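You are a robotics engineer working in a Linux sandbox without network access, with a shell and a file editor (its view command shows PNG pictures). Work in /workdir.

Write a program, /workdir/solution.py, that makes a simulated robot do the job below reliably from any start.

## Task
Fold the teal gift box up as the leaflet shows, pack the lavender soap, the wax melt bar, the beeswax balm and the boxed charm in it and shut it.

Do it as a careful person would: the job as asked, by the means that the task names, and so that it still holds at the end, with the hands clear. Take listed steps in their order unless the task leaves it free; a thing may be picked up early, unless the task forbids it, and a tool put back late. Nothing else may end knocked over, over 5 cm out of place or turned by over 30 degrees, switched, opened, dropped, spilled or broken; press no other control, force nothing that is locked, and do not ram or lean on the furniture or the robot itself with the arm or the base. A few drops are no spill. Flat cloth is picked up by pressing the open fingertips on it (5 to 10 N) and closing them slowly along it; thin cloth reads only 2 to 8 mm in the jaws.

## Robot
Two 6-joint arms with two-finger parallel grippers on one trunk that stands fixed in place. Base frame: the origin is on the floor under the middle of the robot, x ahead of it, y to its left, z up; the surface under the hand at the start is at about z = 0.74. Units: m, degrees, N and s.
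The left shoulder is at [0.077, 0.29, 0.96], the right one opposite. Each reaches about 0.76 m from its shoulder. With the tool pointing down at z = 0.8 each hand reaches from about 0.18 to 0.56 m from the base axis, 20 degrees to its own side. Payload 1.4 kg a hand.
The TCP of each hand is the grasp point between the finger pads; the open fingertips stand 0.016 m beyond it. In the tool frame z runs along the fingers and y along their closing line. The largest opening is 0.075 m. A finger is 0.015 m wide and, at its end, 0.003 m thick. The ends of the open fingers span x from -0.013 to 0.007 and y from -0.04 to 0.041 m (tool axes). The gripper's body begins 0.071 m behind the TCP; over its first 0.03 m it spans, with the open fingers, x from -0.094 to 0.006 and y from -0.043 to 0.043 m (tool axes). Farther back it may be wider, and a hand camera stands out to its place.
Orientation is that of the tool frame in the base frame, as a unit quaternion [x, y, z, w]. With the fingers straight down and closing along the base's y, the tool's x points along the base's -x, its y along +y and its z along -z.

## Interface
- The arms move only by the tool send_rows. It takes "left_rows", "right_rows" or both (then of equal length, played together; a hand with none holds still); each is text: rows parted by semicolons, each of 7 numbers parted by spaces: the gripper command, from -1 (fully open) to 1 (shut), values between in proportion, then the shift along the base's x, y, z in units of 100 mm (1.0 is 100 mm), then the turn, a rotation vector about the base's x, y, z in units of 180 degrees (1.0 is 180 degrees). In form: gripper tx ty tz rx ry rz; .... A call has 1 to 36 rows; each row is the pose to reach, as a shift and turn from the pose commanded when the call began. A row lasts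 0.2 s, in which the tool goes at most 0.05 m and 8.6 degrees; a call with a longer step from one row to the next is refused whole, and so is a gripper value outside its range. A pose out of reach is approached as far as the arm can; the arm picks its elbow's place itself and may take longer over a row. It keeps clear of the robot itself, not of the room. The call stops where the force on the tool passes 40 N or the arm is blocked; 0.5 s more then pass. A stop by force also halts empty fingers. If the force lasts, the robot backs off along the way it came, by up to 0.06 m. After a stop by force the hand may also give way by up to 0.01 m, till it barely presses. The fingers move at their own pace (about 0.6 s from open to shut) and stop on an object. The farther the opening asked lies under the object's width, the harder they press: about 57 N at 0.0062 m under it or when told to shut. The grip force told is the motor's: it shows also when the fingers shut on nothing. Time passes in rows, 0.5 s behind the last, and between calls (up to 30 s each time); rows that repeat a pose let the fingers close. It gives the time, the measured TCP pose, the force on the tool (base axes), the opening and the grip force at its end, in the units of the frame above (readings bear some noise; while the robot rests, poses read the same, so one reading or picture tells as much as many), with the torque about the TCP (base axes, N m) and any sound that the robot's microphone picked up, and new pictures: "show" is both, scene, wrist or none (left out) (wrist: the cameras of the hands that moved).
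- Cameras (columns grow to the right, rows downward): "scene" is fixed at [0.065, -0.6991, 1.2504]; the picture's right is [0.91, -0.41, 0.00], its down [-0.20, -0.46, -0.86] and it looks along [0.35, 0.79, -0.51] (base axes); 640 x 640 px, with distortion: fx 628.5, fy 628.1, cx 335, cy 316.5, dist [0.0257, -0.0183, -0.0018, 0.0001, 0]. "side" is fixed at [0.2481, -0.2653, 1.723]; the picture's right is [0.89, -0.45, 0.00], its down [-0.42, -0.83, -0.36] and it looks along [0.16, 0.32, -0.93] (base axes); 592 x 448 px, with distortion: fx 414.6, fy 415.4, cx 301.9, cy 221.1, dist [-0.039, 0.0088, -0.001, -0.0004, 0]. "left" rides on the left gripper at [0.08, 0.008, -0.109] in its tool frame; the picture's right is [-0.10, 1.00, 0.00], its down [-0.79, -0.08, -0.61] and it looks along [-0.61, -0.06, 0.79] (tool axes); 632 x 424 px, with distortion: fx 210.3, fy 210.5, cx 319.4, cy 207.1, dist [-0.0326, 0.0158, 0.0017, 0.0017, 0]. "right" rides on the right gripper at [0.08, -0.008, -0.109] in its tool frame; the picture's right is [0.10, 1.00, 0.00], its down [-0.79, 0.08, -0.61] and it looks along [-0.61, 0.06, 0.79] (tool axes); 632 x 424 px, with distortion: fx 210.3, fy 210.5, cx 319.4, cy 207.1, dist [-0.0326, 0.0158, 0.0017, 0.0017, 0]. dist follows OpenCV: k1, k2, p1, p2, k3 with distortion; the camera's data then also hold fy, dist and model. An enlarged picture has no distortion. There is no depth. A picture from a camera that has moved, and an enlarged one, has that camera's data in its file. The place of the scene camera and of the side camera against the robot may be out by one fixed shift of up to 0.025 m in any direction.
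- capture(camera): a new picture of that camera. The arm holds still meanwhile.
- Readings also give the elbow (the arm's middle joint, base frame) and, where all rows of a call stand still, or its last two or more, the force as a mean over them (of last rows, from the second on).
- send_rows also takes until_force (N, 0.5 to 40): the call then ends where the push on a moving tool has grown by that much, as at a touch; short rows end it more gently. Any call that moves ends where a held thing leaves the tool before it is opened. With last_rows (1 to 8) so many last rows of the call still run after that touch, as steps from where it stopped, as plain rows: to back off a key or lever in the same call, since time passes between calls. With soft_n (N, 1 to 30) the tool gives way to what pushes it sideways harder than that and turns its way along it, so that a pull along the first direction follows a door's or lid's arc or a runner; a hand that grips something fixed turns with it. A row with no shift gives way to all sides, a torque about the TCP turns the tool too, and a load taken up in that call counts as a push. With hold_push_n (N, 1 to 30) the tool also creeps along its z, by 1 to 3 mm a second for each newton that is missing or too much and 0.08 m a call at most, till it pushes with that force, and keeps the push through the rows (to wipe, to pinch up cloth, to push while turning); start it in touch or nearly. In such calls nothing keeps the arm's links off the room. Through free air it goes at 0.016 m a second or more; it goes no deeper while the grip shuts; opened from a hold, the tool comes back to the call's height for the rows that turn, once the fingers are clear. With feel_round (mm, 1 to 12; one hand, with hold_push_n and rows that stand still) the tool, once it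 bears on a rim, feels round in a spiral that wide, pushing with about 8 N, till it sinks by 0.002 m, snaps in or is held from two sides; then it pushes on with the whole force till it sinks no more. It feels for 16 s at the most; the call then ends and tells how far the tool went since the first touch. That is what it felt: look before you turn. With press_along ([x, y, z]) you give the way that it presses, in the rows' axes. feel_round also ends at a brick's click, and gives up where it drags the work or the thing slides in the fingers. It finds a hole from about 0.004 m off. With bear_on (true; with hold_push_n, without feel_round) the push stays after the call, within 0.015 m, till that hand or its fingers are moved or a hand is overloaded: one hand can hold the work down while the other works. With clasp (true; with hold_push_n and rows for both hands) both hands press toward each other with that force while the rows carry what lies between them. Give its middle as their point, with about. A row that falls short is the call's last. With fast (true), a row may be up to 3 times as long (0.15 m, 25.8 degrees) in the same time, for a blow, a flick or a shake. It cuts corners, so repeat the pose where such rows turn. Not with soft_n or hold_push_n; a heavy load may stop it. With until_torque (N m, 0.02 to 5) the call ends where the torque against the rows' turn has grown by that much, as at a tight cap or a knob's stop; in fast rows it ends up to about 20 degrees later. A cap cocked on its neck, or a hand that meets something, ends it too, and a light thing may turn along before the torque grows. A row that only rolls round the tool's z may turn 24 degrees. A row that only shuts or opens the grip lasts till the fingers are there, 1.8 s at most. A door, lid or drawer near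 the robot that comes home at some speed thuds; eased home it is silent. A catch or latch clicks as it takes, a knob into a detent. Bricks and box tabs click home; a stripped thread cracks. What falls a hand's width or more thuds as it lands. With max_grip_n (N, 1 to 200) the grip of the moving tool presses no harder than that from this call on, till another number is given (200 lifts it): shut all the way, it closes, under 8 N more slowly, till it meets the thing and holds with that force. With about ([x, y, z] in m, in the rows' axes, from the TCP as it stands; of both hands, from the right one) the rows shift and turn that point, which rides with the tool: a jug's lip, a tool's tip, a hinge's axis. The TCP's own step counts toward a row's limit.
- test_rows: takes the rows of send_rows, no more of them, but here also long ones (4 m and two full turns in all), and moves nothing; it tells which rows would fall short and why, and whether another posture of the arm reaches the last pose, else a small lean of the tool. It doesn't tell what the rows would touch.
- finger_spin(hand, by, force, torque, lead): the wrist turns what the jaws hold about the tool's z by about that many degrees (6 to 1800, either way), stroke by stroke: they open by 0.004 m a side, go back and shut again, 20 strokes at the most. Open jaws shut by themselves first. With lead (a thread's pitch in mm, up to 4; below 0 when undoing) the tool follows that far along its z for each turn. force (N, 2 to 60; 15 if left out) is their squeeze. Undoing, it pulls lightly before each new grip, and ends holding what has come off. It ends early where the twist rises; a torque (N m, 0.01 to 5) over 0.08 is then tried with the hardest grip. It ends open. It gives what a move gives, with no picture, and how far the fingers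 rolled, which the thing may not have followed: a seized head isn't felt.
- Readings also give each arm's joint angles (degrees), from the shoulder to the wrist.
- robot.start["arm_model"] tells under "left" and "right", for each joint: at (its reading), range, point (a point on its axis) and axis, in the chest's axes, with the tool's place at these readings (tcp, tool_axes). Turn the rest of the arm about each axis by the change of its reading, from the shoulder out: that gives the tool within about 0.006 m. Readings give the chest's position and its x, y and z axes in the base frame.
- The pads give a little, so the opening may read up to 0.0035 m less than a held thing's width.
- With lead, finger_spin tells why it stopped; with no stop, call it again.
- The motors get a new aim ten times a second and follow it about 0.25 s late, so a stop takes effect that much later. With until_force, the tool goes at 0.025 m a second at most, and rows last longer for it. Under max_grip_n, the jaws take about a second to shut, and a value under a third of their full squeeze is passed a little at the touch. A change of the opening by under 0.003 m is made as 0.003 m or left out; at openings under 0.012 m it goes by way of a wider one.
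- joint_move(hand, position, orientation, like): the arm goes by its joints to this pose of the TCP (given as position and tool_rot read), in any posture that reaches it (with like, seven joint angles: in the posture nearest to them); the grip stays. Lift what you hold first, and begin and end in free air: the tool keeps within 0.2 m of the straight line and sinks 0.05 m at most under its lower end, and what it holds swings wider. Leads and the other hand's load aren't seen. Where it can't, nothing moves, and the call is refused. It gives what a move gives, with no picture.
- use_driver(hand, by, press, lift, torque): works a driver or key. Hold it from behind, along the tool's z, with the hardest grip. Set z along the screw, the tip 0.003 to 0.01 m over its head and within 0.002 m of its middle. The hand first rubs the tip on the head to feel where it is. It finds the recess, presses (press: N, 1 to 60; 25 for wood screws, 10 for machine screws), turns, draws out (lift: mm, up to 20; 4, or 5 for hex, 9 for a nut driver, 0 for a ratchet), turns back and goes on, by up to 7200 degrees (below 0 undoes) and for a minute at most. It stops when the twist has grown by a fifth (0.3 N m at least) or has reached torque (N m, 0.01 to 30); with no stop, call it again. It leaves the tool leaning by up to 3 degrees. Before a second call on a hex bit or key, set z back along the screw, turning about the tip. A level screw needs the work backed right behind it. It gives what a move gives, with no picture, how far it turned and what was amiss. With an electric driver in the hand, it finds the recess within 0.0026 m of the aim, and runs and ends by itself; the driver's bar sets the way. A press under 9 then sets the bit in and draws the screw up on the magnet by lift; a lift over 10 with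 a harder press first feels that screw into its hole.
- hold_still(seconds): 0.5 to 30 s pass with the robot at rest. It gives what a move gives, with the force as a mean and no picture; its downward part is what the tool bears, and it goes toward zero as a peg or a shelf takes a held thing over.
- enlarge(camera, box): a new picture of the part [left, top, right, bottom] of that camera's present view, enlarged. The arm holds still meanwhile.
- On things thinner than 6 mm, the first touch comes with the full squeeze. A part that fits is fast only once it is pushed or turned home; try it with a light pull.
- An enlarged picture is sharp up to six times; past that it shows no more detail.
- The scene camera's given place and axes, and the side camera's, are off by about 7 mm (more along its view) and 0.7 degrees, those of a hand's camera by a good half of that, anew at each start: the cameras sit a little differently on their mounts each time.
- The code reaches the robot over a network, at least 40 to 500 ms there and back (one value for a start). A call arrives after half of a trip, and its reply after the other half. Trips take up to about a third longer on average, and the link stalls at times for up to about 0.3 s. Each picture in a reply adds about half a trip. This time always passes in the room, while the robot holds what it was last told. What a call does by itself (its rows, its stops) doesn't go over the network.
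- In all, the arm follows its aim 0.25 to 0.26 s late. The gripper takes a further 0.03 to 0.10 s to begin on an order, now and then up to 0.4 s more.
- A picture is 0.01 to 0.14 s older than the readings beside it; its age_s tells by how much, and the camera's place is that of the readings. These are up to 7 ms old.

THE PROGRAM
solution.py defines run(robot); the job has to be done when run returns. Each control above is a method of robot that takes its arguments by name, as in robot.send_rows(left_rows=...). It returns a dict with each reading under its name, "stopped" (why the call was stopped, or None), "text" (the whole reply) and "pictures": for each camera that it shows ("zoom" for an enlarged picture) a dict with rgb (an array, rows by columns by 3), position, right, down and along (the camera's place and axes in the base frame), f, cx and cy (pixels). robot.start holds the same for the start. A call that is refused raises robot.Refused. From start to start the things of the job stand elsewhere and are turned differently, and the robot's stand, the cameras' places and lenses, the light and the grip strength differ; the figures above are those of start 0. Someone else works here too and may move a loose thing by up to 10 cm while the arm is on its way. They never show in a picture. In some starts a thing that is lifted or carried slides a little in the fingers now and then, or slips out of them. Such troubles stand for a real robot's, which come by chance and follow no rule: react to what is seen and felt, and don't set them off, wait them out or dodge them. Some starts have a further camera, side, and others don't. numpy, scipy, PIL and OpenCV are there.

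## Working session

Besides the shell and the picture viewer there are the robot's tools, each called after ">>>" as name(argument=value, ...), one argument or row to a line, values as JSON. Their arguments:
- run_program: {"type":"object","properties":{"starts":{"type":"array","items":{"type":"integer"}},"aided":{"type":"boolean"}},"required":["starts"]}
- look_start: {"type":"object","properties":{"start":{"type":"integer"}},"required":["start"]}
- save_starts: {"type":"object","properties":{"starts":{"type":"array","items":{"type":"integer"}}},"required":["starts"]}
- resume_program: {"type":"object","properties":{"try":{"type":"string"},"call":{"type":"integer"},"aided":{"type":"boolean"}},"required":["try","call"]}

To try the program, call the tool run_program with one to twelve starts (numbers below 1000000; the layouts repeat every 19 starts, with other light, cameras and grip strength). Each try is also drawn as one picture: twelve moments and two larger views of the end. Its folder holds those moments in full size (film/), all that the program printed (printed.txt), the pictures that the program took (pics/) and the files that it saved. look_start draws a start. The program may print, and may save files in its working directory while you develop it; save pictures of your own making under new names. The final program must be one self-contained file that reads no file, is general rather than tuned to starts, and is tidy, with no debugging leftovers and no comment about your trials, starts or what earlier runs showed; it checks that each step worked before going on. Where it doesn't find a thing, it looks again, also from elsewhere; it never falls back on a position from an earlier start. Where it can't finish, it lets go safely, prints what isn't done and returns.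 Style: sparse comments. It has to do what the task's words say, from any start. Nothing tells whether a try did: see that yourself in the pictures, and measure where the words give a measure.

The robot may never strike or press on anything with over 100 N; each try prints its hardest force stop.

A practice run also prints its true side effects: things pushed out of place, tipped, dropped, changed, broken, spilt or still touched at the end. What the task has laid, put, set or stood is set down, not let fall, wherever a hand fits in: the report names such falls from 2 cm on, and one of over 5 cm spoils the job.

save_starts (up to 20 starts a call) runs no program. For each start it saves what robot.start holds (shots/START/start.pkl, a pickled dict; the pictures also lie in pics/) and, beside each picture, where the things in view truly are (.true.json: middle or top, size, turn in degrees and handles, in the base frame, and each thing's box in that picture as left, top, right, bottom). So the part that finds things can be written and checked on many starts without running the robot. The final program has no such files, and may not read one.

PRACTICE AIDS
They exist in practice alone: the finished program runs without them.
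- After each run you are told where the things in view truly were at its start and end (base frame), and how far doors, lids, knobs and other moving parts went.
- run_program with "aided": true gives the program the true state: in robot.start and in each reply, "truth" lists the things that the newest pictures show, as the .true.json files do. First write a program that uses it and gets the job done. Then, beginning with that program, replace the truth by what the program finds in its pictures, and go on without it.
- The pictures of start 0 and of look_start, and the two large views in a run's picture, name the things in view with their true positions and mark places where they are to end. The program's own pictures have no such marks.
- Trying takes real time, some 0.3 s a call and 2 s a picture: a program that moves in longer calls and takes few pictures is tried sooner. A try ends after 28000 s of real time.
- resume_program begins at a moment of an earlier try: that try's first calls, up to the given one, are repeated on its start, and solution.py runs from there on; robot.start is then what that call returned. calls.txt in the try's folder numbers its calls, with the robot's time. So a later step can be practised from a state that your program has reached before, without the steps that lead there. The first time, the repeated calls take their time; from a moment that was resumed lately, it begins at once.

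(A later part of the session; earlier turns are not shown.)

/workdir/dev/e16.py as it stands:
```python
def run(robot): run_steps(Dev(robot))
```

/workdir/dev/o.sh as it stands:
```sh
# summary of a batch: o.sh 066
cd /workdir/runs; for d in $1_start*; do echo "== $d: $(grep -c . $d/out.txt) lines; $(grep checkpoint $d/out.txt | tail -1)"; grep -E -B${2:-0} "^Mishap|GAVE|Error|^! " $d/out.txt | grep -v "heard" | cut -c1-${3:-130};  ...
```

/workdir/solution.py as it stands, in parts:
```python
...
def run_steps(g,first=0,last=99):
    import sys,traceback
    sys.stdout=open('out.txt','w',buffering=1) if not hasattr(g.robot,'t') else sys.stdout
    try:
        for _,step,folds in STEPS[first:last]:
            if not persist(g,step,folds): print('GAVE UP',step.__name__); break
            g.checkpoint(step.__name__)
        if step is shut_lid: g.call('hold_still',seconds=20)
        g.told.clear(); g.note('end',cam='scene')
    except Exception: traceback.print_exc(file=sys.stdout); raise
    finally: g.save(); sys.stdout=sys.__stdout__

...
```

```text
truly, parts that move: teal gift box left front ear turns from 90 (shut) to 0 (open) degrees: -0 at the start, -72.9 to 137.4 on the way, 89.6 at the end; teal gift box right side turns from 90 (shut) to 0 (open) degrees: 0 at the start, 0 to 159.7 on the way, 91.2 at the end; teal gift box right back ear turns from 90 (shut) to 0 (open) degrees: 0 at the start, -75.4 to 172 on the way, 97 at the end; teal gift box left side turns from 90 (shut) to 0 (open) degrees: 0 at the start, 0 to 158.9 on the way, 91.7 at the end; teal gift box front wall turns from 90 (shut) to 0 (open) degrees: -0 at the start, -0 to 90.6 on the way, 89.4 at the end; teal gift box wall top turns from 90 (shut) to 0 (open) degrees: -0 at the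 start, -0 to 94.3 on the way, 86 at the end; teal gift box inner wall turns from 90 (shut) to 0 (open) degrees: 0 at the start, 0 to 100.5 on the way, 93.1 at the end; teal gift box right front ear turns from 90 (shut) to 0 (open) degrees: -0 at the start, -75.4 to 99.4 on the way, 89.6 at the end
9/93~4 bwl=69~3 ld=5/53~6 lfp=52/-20~5 rber=93/97~4 rlwg=95/100~4
1094  look r 44/44 [ 2 -3  0] wtp=75/86~4 iwl=99/93~4 bwl=90~8 ld=-0~8 lfp=51/-20~8 rber=92/97~4 rlwg=95/100~4
1098  look r 149/162 [ -2 -27   0] wtp=75/86~4 bwl=89/41~4 ld=-1/53~5 lfp=102/-20~4 rber=92/97~4 rlwg=95/100~4
1099 studied {'bwl': (90, 41.3), 'ld': (0, 53.2), 'lfp': (105, -20.3)}
1099 haul left right side 1.0
Mishap: the box is not seen where it should be
1103 mishap [0.402, 0.115, 0.741] 172.0 0 bwl=13 ld=50 rlwg=85
1110  look l 98/100 [ 1 -4  0] wtp=75/86~4 iwl=99/93~4 bwl=14~7 ld=0/47~8 lfp=105/-20~8 rfer=85/90~2 rber=92/97~4
1112  look l 139/166 [ 2 -3  0] wtp=75/86~4 iwl=99/93~4 bwl=37~4 ld=3~7 lfp=105~8 rber=92/97~4 rlwg=93/85~2
1114  look l 141/147 [ 0 -2  0] wtp=75/86~4 iwl=99/93~4 bwl=20/23~4 ld=60/47~8 lfp=48/-20~8 rlwg=93/85~4
1119  look r 35/44 [ 0 -2  0] wtp=75/86~4 iwl=99/93~4 bwl=22/23~4 ld=48/47~5 lfp=72/-20~8 rfer=81/90~4 rlwg=93/85~4
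1120 studied {'bwl': (21, 23.0), 'ld': (45, 46.9), 'lfp': (0, -20.2)}
1120 haul left right side 1.0
1123  look l 81/89 [ 0 -4  0] wtp=75/86~4 iwl=99/93~4 rfer=81/90~4 rlwg=93/85~4
1125   grip 0.0024
1129  look l 84/93 [-1 -5 -1] wtp=75/86~4 iwl=99/93~4 lfp=0/-20~0 rfer=81/90~4 rlwg=93/86~4
1132  look l 225/278 [ 1 -2  0] wtp=75/86~4 iwl=99/93~4 lfp=0/-20~0 lfer=85/90~1 rfer=84/90~2
1136 shut left 1.0 ('front wall', 108, 0, 1, 8) ('back wall', 180, 0, -1, 15)
1142 ajar [0.392, 0.058, 0.741] -180.0 0 bwl=32 ld=81 lfp=-49
1147   nudged 4.5 -33.24476636880931
1149 tucked [0.393, 0.079, 0.741] -178.0 0 bwl=25 ld=85
1154 over [0.393, 0.08, 0.741] -178.0 0 
1156 flush [0.393, 0.08, 0.741] -178.0 0 
1160  look l 155/202 [ 0 -5  0] wtp=75/86~4 iwl=99/93~4 bwl=89~6 ld=89/38~6 lfp=87/-17~4 lfer=85/90~3 rfer=84/90~3 rlwg=93/85~4
1162  look l 308/354 [ 0 -4  0] wtp=75/86~4 iwl=99/93~4 bwl=97~2 ld=81~3 lfp=87/-17~4 rber=89/97~4
1164  look l 274/327 [-1 -3  0] wtp=75/86~4 iwl=99/93~4 bwl=97~1 ld=82~1 lfer=82/90~1 rfer=82/90~1 rber=93/97~2
1167  look r 31/35 [-1 -2  0] wtp=75/86~4 iwl=99/93~4 bwl=3~5 ld=64/38~6 lfp=87/-17~4 lfer=82/90~4 rfer=82/90~4 rlwg=93/85~4
1169  look r 79/82 [0 6 0] wtp=75/86~4 iwl=99/93~4 bwl=1/14~4 ld=60/47~4 lfp=87/-18~4 rfer=82/90~4 rber=93/97~4 rlwg=93/85~4
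1170 studied {'bwl': (0, 14.3), 'ld': (60, 47.1)}
Mishap: the lid has sprung open
1171 mishap [0.393, 0.095, 0.741] 177.0 0 ld=47 lfp=-17
GAVE UP shut_lid
1177 end [0.393, 0.095, 0.741] 177.0 0 fwl=89 wtp=86 iwl=93 ld=47 lfp=-17 lse=91 llwg=101 rse=91 rber=97 rlwg=85

start 6: the program ran to its end; ended at 1034 s after 544 calls; force stops 0; side effects: none; picture: runs/066_start6/film.png
truly, at the start (base frame, m): teal gift box middle [0.386, -0.015, 0.741], turned -100.0 degrees; lavender soap middle [0.34, 0.211, 0.749], turned -44.0 degrees; teal gift box inside top [0.388, -0.015, 0.743], turned -100.0 degrees; wax melt bar middle [0.445, 0.23, 0.748], turned -3.0 degrees; beeswax balm middle [0.358, -0.214, 0.749], turned -13.0 degrees; boxed charm middle [0.567, -0.224, 0.748], turned -34.0 degrees; teal gift box right front ear middle [0.267, -0.11, 0.741], turned to -0.0 degrees (shut 90.0, open 0.0); teal gift box left front ear middle [0.305, 0.115, 0.741], turned to -0.0 degrees (shut 90.0, open 0.0); teal gift box right side middle [0.367, -0.127, 0.741], turned to 0.0 degrees (shut 90.0, open 0.0); teal gift box left side middle [0.406, 0.098, 0.741], turned to 0.0 degrees (shut 90.0, open 0.0); teal gift box front wall middle [0.288, 0.002, 0.741], turned to -0.0 degrees (shut 90.0, open 0.0); teal gift box wall top middle [0.263, 0.006, 0.741], turned to -0.0 degrees (shut 90.0, open 0.0); teal gift box inner wall middle [0.238, 0.011, 0.741], turned to -0.0 degrees (shut 90.0, open 0.0); teal gift box right back ear middle [0.464, -0.144, 0.741], turned to 0.0 degrees (shut 90.0, open 0.0); teal gift box left back ear middle [0.503, 0.081, 0.741], turned to 0.0 degrees (shut 90.0, open 0.0); teal gift box back wall middle [0.484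, -0.032, 0.741], turned to -0.0 degrees (shut 90.0, open 0.0)
truly, at the end (base frame, m): teal gift box middle [0.38, 0.029, 0.741], turned 179.0 degrees; teal gift box inside top [0.38, 0.028, 0.743], turned 179.0 degrees; beeswax balm middle [0.418, -0.002, 0.752], turned -13.0 degrees; boxed charm middle [0.343, 0.057, 0.751], turned -1.0 degrees; teal gift box wall top middle [0.381, 0.103, 0.787], turned to 82.0 degrees (shut 90.0, open 0.0); teal gift box front wall middle [0.381, 0.106, 0.764], turned to 89.4 degrees (shut 90.0, open 0.0); teal gift box inner wall middle [0.381, 0.099, 0.765], turned to 97.1 degrees (shut 90.0, open 0.0); teal gift box lid flap middle [0.381, 0.095, 0.768], turned to 86.8 degrees (shut 90.0, open 0.0); teal gift box back wall middle [0.379, -0.048, 0.764], turned to 87.2 degrees (shut 90.0, open 0.0); teal gift box right back ear middle [0.313, -0.043, 0.764], turned to 89.4 degrees (shut 90.0, open 0.0); teal gift box lid middle [0.38, 0.022, 0.787], turned to 92.7 degrees (shut 90.0, open 0.0); teal gift box right lid wing middle [0.296, 0.026, 0.77], turned to 99.9 degrees (shut 90.0, open 0.0); teal gift box right side middle [0.288, 0.031, 0.764], turned to 90.2 degrees (shut 90.0, open 0.0); teal gift box left back ear middle [0.445, -0.045, 0.764], turned to 89.4 degrees (shut 90.0, open 0.0); teal gift box left lid wing middle [0.464, 0.024, 0.77], turned to 100.1 degrees (shut 90.0, open 0.0); teal gift box left side middle [0.471, 0.028, 0.764], turned to 90.0 degrees (shut 90.0, open 0.0)
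truly, parts that move: teal gift box right front ear turns from 90 (shut) to 0 (open) degrees: -0 at the start, -76.2 to 135.6 on the way, 89.6 at the end; teal gift box left front ear turns from 90 (shut) to 0 (open) degrees: -0 at the start, -75.8 to 142.2 on the way, 89.6 at the end; teal gift box right side turns from 90 (shut) to 0 (open) degrees: 0 at the start, 0 to 160 on the way, 90.2 at the end; teal gift box left side turns from 90 (shut) to 0 (open) degrees: 0 at the start, 0 to 159.8 on the way, 90 at the end; teal gift box front wall turns from 90 (shut) to 0 (open) degrees: -0 at the start, -0 to 90.6 on the way, 89.4 at the end; teal gift box wall top turns from 90 (shut) to 0 (open) degrees: -0 at the start, -0 to 97.7 on the way, 82 at the end; teal gift box inner wall turns from 90 (shut) to 0 (open) degrees: -0 at the start, -0 to 99.5 on the way, 97.1 at the end; teal gift box right back ear turns from 90 (shut) to 0 (open) degrees: 0 at the start, -76.2 to 151.4 on the way, 89.4 at the end
 left Carry 0.95 [0.34 0.   0.74]
414   sight lavender soap 0.93 [ 1.  9. -0.]
419   gripped 0.0436
422  look l 290/327 [3 0 0] fwl=85/89~1 lfp=51/58~2
422   held 0.0 [ 7.68  0.23 -0.09  0.02 -0.01  1.24]
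429   sight lavender soap 0.96 [ 4.  2. -0.]
429 shift wax melt bar left Carry 1.0 [0.42 0.06 0.74]
431   sight wax melt bar 0.85 [ 2.  8. -1.]
436   gripped 0.0356
439  look l 128/149 [4 0 0] lfp=51/58~4
439   held 0.79 [ 3.5  -0.09 -0.03  0.    0.    0.  ]
446   sight wax melt bar 0.82 [ 5.  1. -0.]
446 shift boxed charm right Carry 1.0 [0.34 0.06 0.74]
449   sight boxed charm 0.88 [-1. -4.  0.]
454   gripped 0.0356
457  look r 259/277 [ 3  0 -1] fwl=85/89~1
457   held 0.48 [ 8.03  0.37 -0.08 -0.02 -0.02 -2.49]
464   sight boxed charm 0.66 [ 4.  3. -1.]
464 shift beeswax balm right Carry 1.0 [ 0.42 -0.    0.74]
466   sight beeswax balm 0.75 [-3. -3. 12.]
471   gripped 0.0459
474  look r 139/169 [ 3  0 -1] fwl=85/89~2
474   held 0.22 [ -1.23 -12.98   0.08   0.     0.     0.  ]
481   sight beeswax balm 0.44 [ 6.  2. 11.]
483   sight beeswax balm 0.31 [-88.   9.  13.]
485   sight beeswax balm 0.62 [ 2. -1. 13.]
487   sight boxed charm 0.46 [-3.  4.  1.]
487   sight beeswax balm 0.6 [ 1. -4. 13.]
487   sight wax melt bar 0.7 [-2.  1. -2.]
487   sight lavender soap 0.8 [-3.  3.  1.]
489   sight boxed charm 0.5 [-2.  4. -5.]
499   sight boxed charm 0.67 [-0.  4. -0.]
checkpoint pack call 499 t 929.6
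502  look l 231/260 [ 2  2 -1] fwl=85/89~4 lfp=51/58~3
506 shut left 1.0 ('front wall', 108, 0, 1, 8) ('back wall', 180, 0, -1, 8)
512 ajar [0.379, 0.028, 0.741] 179.0 0 fwl=89 wtp=81 iwl=97 bwl=90 ld=72 lfp=57 lber=90 llwg=100 rber=90 rlwg=100
517   nudged 4.5 -3.351250567230457
519 tucked [0.379, 0.028, 0.741] 179.0 0 bwl=86 ld=84 lfp=105 lfer=89 rfer=89
524 over [0.379, 0.028, 0.741] 179.0 0 lfp=90
526 flush [0.379, 0.028, 0.741] 179.0 0 ld=92 lfp=86
530  look l 253/254 [-4  5  0] wtp=78/82~4 bwl=94/87~3 ld=85/93~3
532  look l 331/358 [-2  4  0] bwl=91~2 ld=88/93~2 lfer=85/90~1
534  look l 154/170 [-1  3  0] bwl=87~3 ld=91/93~3 lfer=85/90~4
537  look r 264/265 [0 3 0] wtp=77/82~4 bwl=91/87~4 ld=88/93~3 lfer=85/90~4
539  look r 320/322 [1 3 0] wtp=76/82~4 bwl=92/87~3 ld=86/93~2 lber=84/89~2
541  look r 338/374 [1 3 0] wtp=76/82~4 bwl=97/87~2 ld=81/93~2
542 studied {'bwl': (93, 87.2), 'ld': (87, 92.7)}
checkpoint shut_lid call 542 t 1009.8
544 end [0.38, 0.029, 0.741] 179.0 0 fwl=89 wtp=82 iwl=97 bwl=87 ld=92 lfp=86 lse=90 lber=89 llwg=100 rse=90 rber=89 rlwg=99
```

```bash
cd /workdir; sed -i "s/if not hasattr(g.robot,'t') else/if type(g.robot).__name__!='Fake' else/" dev/x_dev.py; for d in runs/066_start*; do cp $d/printed.txt $d/out.txt; done; sh dev/o.sh 066 | grep -v " end " | uniq -c | cut -c1-150 | head -70
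```

```text
      1 == 066_start0: 182 lines; checkpoint shut_lid call 538 t 1243.2
      1 == 066_start18: 421 lines; checkpoint pack call 809 t 1616.1
      1 ! 91 stopped (left hand): the force on the tool passed its limit at 40 N (the readings are from 
      1 --
      1 Mishap: the left side has not stayed folded
      1 --
      1 Mishap: the finger has slipped off the card
      1 --
      1 Mishap: the left side has not stayed folded
      1 --
      1 Mishap: the left side has not stayed folded
      1 --
      1 Mishap: the left side has not stayed folded
      2 --
      1 Mishap: the finger has slipped off the card
      1 --
      1 Mishap: the finger has slipped off the card
      1 --
      1 Mishap: the finger has slipped off the card
      2 --
      1 Mishap: the box is not seen where it should be
      1 --
      1 Mishap: the box is not seen where it should be
      1 --
      1 Mishap: the lid has sprung open
      1 --
      1 Mishap: the lid has sprung open
      1 --
      1 ! 934 stopped in row 9 (left hand): the held thing left the tool; the commanded pose is now the  
      1 Mishap: stopped in row 9 (left hand): the held thing left the tool; the commanded pose is now the measured one
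      1 --
      1 Mishap: the box has moved
      1 --
      1 Mishap: the lid has sprung open
      1 --
      1 Mishap: the lid has sprung open
      1 --
      1 Mishap: the box is not seen where it should be
      1 --
      1 Mishap: the lid has sprung open
      1 --
      1 GAVE UP shut_lid
      1 == 066_start2: 227 lines; checkpoint shut_lid call 662 t 1446.5
      1 Mishap: the left lid wing has not stayed folded
      2 --
      1 Mishap: the box is not seen where it should be
      1 --
      1 Mishap: not everything lies in the box
      1 == 066_start3: 299 lines; checkpoint shut_lid call 848 t 1620.7
      1 Mishap: a hand cannot reach there
      1 --
      1 Mishap: the left lid wing has not stayed folded
      1 --
      1 Mishap: the right lid wing has not stayed folded
      1 --
      1 Mishap: the right lid wing has not stayed folded
      1 --
      1 ! 480 stopped in row 6 (left hand): the arm was blocked (hand on something outside); the command 
      1 Mishap: stopped in row 6 (left hand): the arm was blocked (hand on something outside); the commanded pose is now the measured one
      2 --
      1 Mishap: the front wall has not stayed folded
      1 --
      1 Mishap: the box is not seen where it should be
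      1 --
      1 Mishap: the box is not seen where it should be
      1 == 066_start5: 57 lines; checkpoint survey call 46 t 57.7
      1 Mishap: the fingertips are not where they should be
      1 --
      1 ! 54  ['right hand out of reach, approached as far as the arm can: row 1 (row 1: the arm would meet the other arm; short by 0.024 
      1 Mishap: a hand fell short
```

```bash
cd /workdir/dev; wc -l p*.py x_dev.py e16.py; ls /workdir/runs | tail -12; cat bx.sh; cat o.sh
```

```text
    83 p1_geom.py
   116 p2_arm.py
    32 p3_body.py
    82 p4_box.py
   217 p5_rig.py
   352 p6_see.py
   548 p7_fold.py
   263 p8_items.py
   368 p9_job.py
    65 x_dev.py
     1 e16.py
  2127 total
065_start18
065_start2
065_start3
065_start6
065_start7
066_start0
066_start18
066_start2
066_start3
066_start5
066_start6
066_start7
cd /workdir; python3 - "$1" <<'P'
import sys,os
parts=[open('dev/%s.py'%f).read() for f in ('p1_geom','p2_arm','p3_body','p4_box','p5_rig','p6_see','p7_fold','p8_items','p9_job','x_dev',sys.argv[1]) if os.path.exists('dev/%s.py'%f)]
s='\n'.join(parts); compile(s,'s','exec'); open('solution.py','w').write(s)
P
# summary of a batch: o.sh 066
cd /workdir/runs; for d in $1_start*; do echo "== $d: $(grep -c . $d/out.txt) lines; $(grep checkpoint $d/out.txt | tail -1)"; grep -E -B${2:-0} "^Mishap|GAVE|Error|^! " $d/out.txt | grep -v "heard" | cut -c1-${3:-130}; grep " end " $d/out.txt | cut -c1-200; done
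```

```bash
cd /workdir/dev; cat p1_geom.py p2_arm.py p3_body.py
```

```text
import copy
import heapq
import itertools
from collections import namedtuple
from contextlib import suppress

import cv2
import numpy as np
from scipy.optimize import least_squares
from scipy.spatial.transform import Rotation

SIDES = ('left', 'right')
SIGN = {'left': 1, 'right': -1}
TABLE = 0.74
CARD = 0.0028
MM = 0.001


def turn(vector):
    return cv2.Rodrigues(np.asarray(vector, float))[0]


def turn_vector(R):
    return Rotation.from_matrix(R).as_rotvec()


def frame(p=(0, 0, 0), R=None):
    T = np.eye(4)
    T[:3, 3] = p
    if R is not None:
        T[:3, :3] = R
    return T


def rx(deg):
    return turn([np.radians(deg), 0, 0])


def ry(deg):
    return turn([0, np.radians(deg), 0])


def rz(deg):
    return turn([0, 0, np.radians(deg)])


def about(point, R):
    return frame(point - R @ point, R)


def carry(T, points):
    return np.asarray(points, float) @ T[:3, :3].T + T[:3, 3]


def invert(T):
    return frame(-T[:3, :3].T @ T[:3, 3], T[:3, :3].T)


def gap(A, B):
    """The shift and turn, in base axes, that lead from pose A to pose B."""
    return np.r_[B[:3, 3] - A[:3, 3], turn_vector(B[:3, :3] @ A[:3, :3].T)]


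def nudged(T, step):
    return frame(T[:3, 3] + step[:3], turn(step[3:]) @ T[:3, :3])


def squared(R):
    u, _, vt = np.linalg.svd(R)
    return u @ vt


def unit(v):
    v = np.asarray(v, float)
    return v / (np.linalg.norm(v, axis=-1, keepdims=True) + 1e-12)


def wrap(angle, period=360):
    return (angle + period / 2) % period - period / 2


DOWN = np.diag([-1.0, 1.0, -1.0])


def camera_pose(picture):
    return frame(picture['position'], squared(np.stack([picture['right'], picture['down'], picture['along']], 1)))


class Arm:
    """Kinematics of one arm. Its true pose differs from the readings by joint offsets and a shift."""
    FRICTION = np.radians([0.3, 1.15, 0.75, 0.6, 0.6, 0.6])
    STIFFNESS = np.array([80.0, 80.0, 80.0, 10.0, 10.0, 10.0])
    JOINTS = [0, 1, 3, 4, 5, 6]

    def __init__(self, side, start):
        model = start['arm_model'][side]
        chest = np.round(start['chest position'], 3)
        self.side = side
        self.at = np.radians(model['at'])[self.JOINTS]
        self.limits = np.radians(model['range'])[self.JOINTS]
        self.points = np.array(model['point'])[self.JOINTS] + chest
        self.axes = unit(np.array(model['axis'])[self.JOINTS])
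        self.home = frame(np.array(model['tcp']) + chest, squared(np.array(model['tool_axes']).T))
        self.offset, self.local, self.shift = np.zeros(6), np.zeros(6), np.zeros(3)
        self.read(start)
        self.width = self.opening
        self.slacken()
        self.told_mount = invert(self.fk(self.q)) @ camera_pose(start['pictures'][side])
        self.mount = self.told_mount.copy()

    def chain(self, q):
        R, t = np.eye(3), np.zeros(3)
        points, axes = np.empty((6, 3)), np.empty((6, 3))
        for j, (p, a) in enumerate(zip(self.points, self.axes)):
            points[j], axes[j] = R @ p + t, R @ a
            R = R @ turn(a * (q[j] - self.at[j]))
            t = points[j] - R @ p
        return frame(t, R) @ self.home, points, axes

    def fk(self, q):
        return self.chain(q)[0]

    def jacobian(self, q):
        T, points, axes = self.chain(q)
        return T, np.vstack([np.cross(axes, T[:3, 3] - points).T, axes.T])

    def ik(self, target, q):
        q = q.copy()
        for _ in range(40):
            T, J = self.jacobian(q)
            error = gap(T, target)
            if np.abs(error).max() < 2e-5:
                return q
            step = np.linalg.solve(J.T @ J + 1e-5 * np.eye(6), J.T @ error)
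            q += step * min(1.0, 0.4 / np.abs(step).max())
        return None

    def read(self, reply):
        q = np.radians(reply[self.side + '_joint angles'])[self.JOINTS]
        T, J = self.jacobian(q)
        J = J[:3]
        self.q = q + J.T @ np.linalg.solve(J @ J.T + 0.04 * np.eye(3), reply[self.side + '_position'] - T[:3, 3])
        self.opening = reply[self.side + '_opening']
        self.force = np.array(reply[self.side + '_wrist_force'])

    def read_camera(self, picture):
        q = self.ik(camera_pose(picture) @ invert(self.told_mount), self.q)
        self.q = self.q if q is None else q

    def pose(self, q=None):
        return frame(self.shift) @ self.fk((self.q if q is None else q) + self.offset + self.local)

    def solve(self, target, seed):
        """The joint readings at which the tool truly is at the target, or None."""
        slack = self.offset + self.local
        q = self.ik(frame(-self.shift) @ target, seed + slack)
        return q - slack if q is not None and self.margin(q - slack) > 0 else None

    def margin(self, q):
        """Degrees left to the joint limits, or to the stretch of the elbow at which the readings lose track."""
        bend = q[2] - np.radians(14.5)
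        longer = self.shift[:2] @ [np.cos(q[0]), -SIGN[self.side] * np.sin(q[0])] / 0.5186
        true_bend = 2 * np.arccos(np.clip(np.cos(bend / 2) + longer, -1, 1))
        elbow = min(min(bend, true_bend) - np.radians(12), 4 * (np.radians(15) - abs(bend - true_bend)))
        return np.degrees(min((q - self.limits[:, 0]).min(), (self.limits[:, 1] - q).min(), elbow)) - 2

    def seed(self, target):
        reach = heading(target[:3, 3] - self.points[0])
        roll = wrap(heading(-target[:3, 0]) - reach)
        return np.radians([-SIGN[self.side] * reach, 50, 70, 45, 90, SIGN[self.side] * np.clip(roll, -110, 110)])

    def slacken(self):
        self.goal, self.order, self.sent = self.q.copy(), self.q.copy(), self.fk(self.q)
        self.drag, self.push = np.zeros(6), np.zeros(3)
        self.adrift = False

    def aim(self):
        return Aim(self.pose(self.goal), self.width, self.push)

    def head_for(self, q, opening, force):
        """The joint order that brings the readings to q against friction and the force."""
        self.drag = np.clip(self.drag + (q - self.goal) / np.radians(0.15), -1, 1)
        self.goal, self.width, self.push = q, opening, force
        return self.pushing(q, force) + self.drag * self.FRICTION, opening

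    def pushing(self, q, force):
        return q + self.jacobian(q)[1][:3].T @ force / self.STIFFNESS

    def give(self, way):
        """Metres that the tool yields for each newton along this way."""
        return ((way @ self.jacobian(self.q)[1][:3]) ** 2 / self.STIFFNESS).sum()

    def rows(self, steps):
        start, rows = self.sent, []
        for self.order, opening in steps:
            self.sent = self.fk(self.order)
            d = gap(start, self.sent)
            rows.append([np.clip(1 - 2 * opening / OPEN, -1, 1), *d[:3] * 10, *d[3:] / np.pi])
        return ';'.join(' '.join(f'{x:.5f}' for x in row) for row in rows)

# Balls (x, y, z, radius) that cover a hand and one of its fingers, in tool axes.
SHELL = MM * np.array([
    [-20, 24, -88, 24], [-20, -24, -88, 24], [-66, 24, -88, 24], [-66, -24, -88, 24], [-85, 0, -110, 18],
    [-44, 0, -120, 33], [-44, 0, -155, 33], [-44, 0, -190, 33], [87, 0, -118, 25], [50, 0, -125, 14],
    [15, 0, -130, 14]])
FINGER = MM * np.array([
    [-2, 2, 9, 7], [-6, 4, -10, 12], [-12, 6, -34, 17], [-8, 9, -60, 16], [-40, 9, -56, 17], [-75, 9, -66, 16]])


def body(arm, q, opening, as_read=False):
    """Balls that cover the forearm and hand; the fingers' come last."""
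    T, p, axes = arm.chain(q if as_read else q + arm.offset + arm.local)
    finger = FINGER + [0, opening / 2, 0, 0]
    hand = np.vstack([SHELL, finger, finger * [1, -1, 1, 1]])
    hand[:, :3] = carry(T, hand[:, :3])
    out = unit((p[4] - p[5]) @ axes[4] * axes[4])
    forearm = [[*(p[2] + (p[3] - p[2]) * s), 0.045] for s in (0, 0.25, 0.5, 0.75, 1)]
    balls = np.vstack([forearm, [*(p[4] + 0.022 * out), 0.04], [*(p[3] + 0.04 * out), 0.035], hand])
    return balls if as_read else balls + [*arm.shift, 0]


def apart(a, b):
    return (np.linalg.norm(a[:, None, :3] - b[None, :, :3], axis=2) - a[:, 3:] - b[:, 3]).min(initial=1.0)


def off_trunk(balls):
    return (np.hypot(np.maximum(balls[:, 0] - 0.17, 0), np.maximum(balls[:, 2] - 0.868, 0)) - balls[:, 3]).min()


def off_table(balls):
    return (balls[:, 2] - balls[:, 3]).min() - TABLE
```

```bash
cd /workdir/dev; cat p4_box.py p5_rig.py
```

```text
X, Y, Z = np.eye(3)


def mirrored(outline):
    return [(x, -y) for x, y in outline[::-1]]


def whole(half):
    return half + mirrored(half)


def blank_panels():
    """Name: parent, a point on the crease, outward direction, outline, holes; in mm, x toward the lid."""
    slot = [(-72.7, 32), (-72.7, 69), (-68, 69), (-68, 32)]
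    panels = {
        'base': (None, (0, 0), X, whole([(76.5, 91.5), (-76.5, 91.5)]), slot, mirrored(slot)),
        'front wall': ('base', (-76.5, 0), -X, whole([(-76.5, 93.5), (-123, 93.5)])),
        'wall top': ('front wall', (-121.6, 0), -X, whole([(-121.6, 89.5), (-128.5, 89.5)])),
        'inner wall': ('wall top', (-128.5, 0), -X,
                       whole([(-128.5, 89), (-173, 86.7), (-173, 68), (-176, 66.5), (-176, 34.5), (-173, 33)])),
        'back wall': ('base', (76.5, 0), X, whole([(123.5, 92.5), (76.5, 92.5)])),
        'lid': ('back wall', (121.5, 0), X, whole([(268, 88.3), (121.5, 88.3)])),
        'lid flap': ('lid', (264.5, 0), X, whole([(305, 71), (264.5, 83.5)]))}
    paired = {
        'side': ('base', (0, 91.5), Y, [(74.5, 91.5), (74.5, 137.3), (-74.5, 137.3), (-74.5, 91.5)]),
        'front ear': ('side', (-73.2, 91.5), -X,
                      [(-73.2, 95.5), (-73.2, 135.5), (-112.5, 135.5), (-133, 125.5), (-133, 95.5)]),
        'back ear': ('side', (73.2, 91.5), X, [(127, 95.5), (127, 125.5), (107, 135.5), (73.2, 135.5), (73.2, 95.5)]),
        'lid wing': ('lid', (195, 87), Y, [(260.5, 87), (247, 125), (171, 125), (155.5, 117), (143, 108.5),
                                           (135.5, 101), (131, 94), (130, 87)])}
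    for side, sign in SIGN.items():
        for name, (parent, (x, y), out, outline) in paired.items():
            panels[f'{side} {name}'] = (f'{side} side' if parent == 'side' else parent, (x, y * sign),
                                        out * [1, sign, 1], outline if sign > 0 else mirrored(outline))
    return panels


class Panel:
    def __init__(self, parent, crease, out, *contours):
        self.parent, self.out, self.axis = parent, out, np.cross(out, Z)
        self.crease = np.r_[MM * np.array(crease), CARD / 2]
        self.contours = [np.c_[MM * np.array(contour), np.full(len(contour), CARD / 2)] for contour in contours]
        outline = self.contours[0]
        self.length = ((outline - self.crease) @ out).max()
        self.rim = np.vstack([np.linspace(a, b, 2 + int(np.linalg.norm(b - a) / 0.012))[1:]
                              for a, b in zip(outline, np.roll(outline, -1, 0))])
        self.stencil = np.zeros((640, 1280), np.uint8)
        cv2.fillPoly(self.stencil, [np.int32(np.round(2 * np.array(contour) + [640, 320])) for contour in contours], 1)

    def covers(self, points):
        cells = np.clip(np.round(points[:, :2] * 2000 + [640, 320]), 0, [1279, 639]).astype(int)
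        return self.stencil[cells[:, 1], cells[:, 0]] > 0


PANELS = {name: Panel(*spec) for name, spec in blank_panels().items()}


class Box:
    def __init__(self, pose, angles=None):
        self.pose = pose
        self.angles = dict.fromkeys(PANELS, 0.0) | (angles or {})

    def bent(self, angles):
        return Box(self.pose, self.angles | angles)

    def frames(self):
        frames = {None: self.pose}
        for name, panel in PANELS.items():
            frames[name] = frames[panel.parent] @ about(panel.crease, turn(panel.axis * np.radians(self.angles[name])))
        return frames

    def balls(self, without=()):
        frames = self.frames()
        points = np.vstack([carry(frames[name], panel.rim) for name, panel in PANELS.items() if name not in without])
        return np.c_[points, np.full(len(points), CARD / 2)]

    def at(self, x, y, z=0):
        return carry(self.pose, MM * np.array([x, y, z]))

    def way(self, direction):
        return self.pose[:3, :3] @ direction

OPEN = 0.075
Aim = namedtuple('Aim', 'pose opening force')


class Trouble(Exception):
    pass


def other(hand):
    return SIDES[hand == 'left']


def heading(v):
    return np.degrees(np.arctan2(v[1], v[0]))


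def attitude(yaw, lean=(0, 0, 0)):
    """Fingers down with their wide edge toward yaw; then the hand leans over by the vector lean (degrees)."""
    return turn(np.radians(np.cross(Z, lean))) @ rz(yaw) @ DOWN


def fingertip(R, opening, finger):
    """The lowest point of a rounded fingertip, in tool axes."""
    down = unit([-R[2, 0], 0, max(-R[2, 2], 0.2)])
    return np.array([0.0005 + 0.003 * np.clip(down[0] / 0.14, -1, 1), finger * (opening / 2 + 0.0005), 0.0135]) \
        + 0.0025 * down


def tip_at(point, R, opening=0.0, finger=0, force=(0, 0, 0)):
    return Aim(frame(point - R @ fingertip(R, opening, finger), R), opening, np.array(force, float))


def tip_of(aim, finger=0):
    return carry(aim.pose, fingertip(aim.pose[:3, :3], aim.opening, finger))


def tool_at(pose, opening=OPEN, force=(0, 0, 0)):
    return Aim(pose, opening, np.array(force, float))


class Rig:
    """Moves the two arms, with feed-forward for their friction and for the push that is asked for."""

    def __init__(self, robot):
        self.robot = robot
        self.arms = {hand: Arm(hand, robot.start) for hand in SIDES}
        self.box = None
        self.things = {}
        self.clicks = 0

    def call(self, name, **arguments):
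        try:
            reply = getattr(self.robot, name)(**arguments)
        except self.robot.Refused as refusal:
            raise Trouble(refusal) from None
        self.clicks += str(reply.get('heard', '')).count('click')
        if 'left_position' in reply:
            for arm in self.arms.values():
                arm.read(reply)
        return reply

    def send(self, steps, **options):
        """Plays, for each hand, a list of (joint order, opening)."""
        rows = {hand: [] for hand in steps}
        last = {hand: self.arms[hand].order for hand in steps}
        for step in zip(*steps.values()):
            gaps = [gap(self.arms[hand].fk(last[hand]), self.arms[hand].fk(q)) for hand, (q, _) in zip(steps, step)]
            parts = 1 + int(max(max(np.linalg.norm(d[:3]) / 0.045, np.linalg.norm(d[3:]) / 0.14) for d in gaps))
            for hand, (q, opening) in zip(steps, step):
                rows[hand] += [(between, opening) for between in np.linspace(last[hand], q, parts + 1)[1:]]
                last[hand] = q
        for first in range(0, len(next(iter(rows.values()))), 36):
            texts = {hand + '_rows': self.arms[hand].rows(rows[hand][first:first + 36]) for hand in rows}
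            reply = self.call('send_rows', **texts, **options)
            if reply['stopped']:
                for arm in self.arms.values():
                    arm.slacken()
                raise Trouble(reply['stopped'])
            for hand in rows:
                self.arms[hand].adrift |= f'{hand} hand out of reach' in reply['text']
            if any(self.arms[hand].adrift for hand in rows):
                raise Trouble('a hand fell short')

    def resync(self, hand):
        """Rows are relative, so after one that fell short the command is set afresh."""
        arm = self.arms[hand]
        like = np.insert(np.degrees(arm.order), 2, 0.0)
        arm.adrift = False
        self.call('joint_move', hand=hand, position=arm.sent[:3, 3].tolist(),
                  orientation=Rotation.from_matrix(arm.sent[:3, :3]).as_quat().tolist(), like=like.tolist())

    def move(self, paths, step=0.03, hold=0):
        """Takes each hand in straight lines through its aims."""
        last = {hand: self.arms[hand].aim() for hand in paths}
        fine = {hand: [] for hand in paths}
        for aims in zip(*paths.values()):
            gaps = [gap(last[hand].pose, aim.pose) for hand, aim in zip(paths, aims)]
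            parts = max(max(np.linalg.norm(d[:3]) / step, np.linalg.norm(d[3:]) / 0.1,
                            np.linalg.norm(aim.force - last[hand].force) / 3 - 0.99, 0.1)
                        for hand, d, aim in zip(paths, gaps, aims))
            for hand, d, aim in zip(paths, gaps, aims):
                a, last[hand] = last[hand], aim
                fine[hand] += [Aim(nudged(a.pose, d * s), a.opening + s * (aim.opening - a.opening),
                                   a.force + s * (aim.force - a.force))
                               for s in np.linspace(0, 1, 1 + int(np.ceil(parts)))[1:]]
        joints = {hand: self.joints(hand, fine[hand], self.arms[hand].goal) for hand in paths}
        if None in joints.values():
            raise Trouble('a hand cannot reach there')
        steps = {hand: [self.arms[hand].head_for(q, aim.opening, aim.force) for q, aim in zip(joints[hand], fine[hand])]
                 for hand in paths}
        self.send({hand: rows + rows[-1:] * hold for hand, rows in steps.items()})

    def settle(self, hand, tries=2):
        """Trims away what friction leaves between the goal and the readings."""
        arm = self.arms[hand]
        for _ in range(tries):
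            error = gap(arm.fk(arm.q), arm.fk(arm.goal))
            if np.linalg.norm(error[:3]) < 0.0008 and np.linalg.norm(error[3:]) < 0.02:
                return
            way = np.clip((arm.goal - arm.q) / np.radians(0.12), -1, 1)
            over = np.clip((arm.order - arm.q) * way, 0.8 * arm.FRICTION, 1.8 * arm.FRICTION)
            order = np.where(np.abs(way) < 1, arm.order + (arm.goal - arm.q) / 2, arm.goal + way * over)
            arm.drag = np.clip((order - arm.goal) / arm.FRICTION, -1, 1)
            self.send({hand: [(order, arm.width)] * 3})

    def grip(self, hand, opening, squeeze=None):
        arm = self.arms[hand]
        arm.width = opening
        self.send({hand: [(arm.order, opening)]}, **({'max_grip_n': squeeze} if squeeze else {}))

    def rise(self, hand, height, along_fingers=False):
        """Eases off where the hand is, then lifts it."""
        arm = self.arms[hand]
        here = arm.pose()
        way = -here[:3, 2] if along_fingers else Z
        for back in (0, 0.5, 1):
            above = frame(height * (way + back * unit((arm.points[0] - here[:3, 3]) * [1, 1, 0]))) @ here
            if self.joints(hand, [tool_at(above)], arm.q):
                break
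        self.move({hand: [tool_at(pose, arm.width) for pose in (here, above)]}, hold=2)

    def tip(self, hand, finger=0):
        return tip_of(tool_at(self.arms[hand].pose(), self.arms[hand].opening), finger)

    def obstacles(self, box=None, without=None):
        box = box or self.box
        things = [[*pose[:2, 3], TABLE - 0.005, 0.035] for name, pose in self.things.items() if name != without]
        return np.vstack([np.reshape(things, (-1, 4))] + ([box.balls()] if box else []))

    def room(self, hand, q, opening, obstacles):
        balls, as_read = (body(self.arms[hand], q, opening, k) for k in (False, True))
        return min(off_trunk(balls), off_trunk(as_read), off_table(balls), apart(balls, obstacles))

    def joints(self, hand, aims, q=None):
        """Joint readings along these aims, or None if one is out of reach."""
        arm, found = self.arms[hand], []
        for aim in aims:
            q = arm.solve(aim.pose, arm.seed(aim.pose) if q is None else q)
            if q is None:
                return None
            found.append(q)
        return found

    def travel(self, hand, aim, hold=0):
        """Goes to the aim through free air, round the box and the other arm."""
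        arm, partner = self.arms[hand], self.arms[other(hand)]
        arm.local = np.zeros(6)
        ends = self.joints(hand, [aim])
        if ends is None:
            raise Trouble(f'the {hand} hand cannot reach there')
        if arm.adrift:
            self.resync(hand)
        start, end = arm.goal, ends[0]
        obstacles = np.vstack([self.obstacles()] + [body(partner, partner.q, partner.opening),
                                                    body(partner, partner.order, partner.opening, True)])
        opening = max(arm.opening, aim.opening)
        need = min(0.025, *(self.room(hand, q, opening, obstacles) - 0.002 for q in (start, end)))

        def free(a, b):
            between = np.linspace(a, b, 3 + int(np.abs(b - a).max() / 0.06))[1:-1]
            return all(self.room(hand, q, opening, obstacles) > need for q in between)

        def lifted(q, shift):
            pose = arm.pose(q)
            return arm.solve(frame(pose[:3, 3] + shift, pose[:3, :3]), q)

        out = Y * SIGN[hand]
        shifts = [0.04 * Z, 0.09 * Z, 0.06 * (Z + out), 0.1 * Z + 0.14 * out, 0.14 * Z - 0.05 * X, 0.05 * (Z + X)]
        stops = [q for q in (lifted(q, shift) for q in (start, end) for shift in shifts) if q is not None]
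        stops += self.joints(hand, [rest_aim(hand)])
        route = shortest([start, end] + stops, free)
        if route is None:
            raise Trouble(f'the {hand} hand finds no way')
        rows = [arm.head_for(q, aim.opening, np.zeros(3)) for a, b in zip(route, route[1:])
                for q in np.linspace(a, b, 2 + int(np.abs(b - a).max() / 0.13))[1:]]
        self.send({hand: rows + rows[-1:] * hold})


def rest_aim(hand):
    return tool_at(frame([0.33, 0.3 * SIGN[hand], 0.93], DOWN))


def shortest(stops, free):
    """The shortest chain of free joint moves from stops[0] to stops[1]."""
    queue, done = [(0.0, [0])], set()
    while queue:
        cost, chain = heapq.heappop(queue)
        here = chain[-1]
        if here in done or len(chain) > 1 and not free(stops[chain[-2]], stops[here]):
            continue
        if here == 1:
            return [stops[k] for k in chain]
        done.add(here)
        for k in set(range(len(stops))) - done:
            heapq.heappush(queue, (cost + np.abs(stops[k] - stops[here]).max() + 0.05, chain + [k]))
    return None
```

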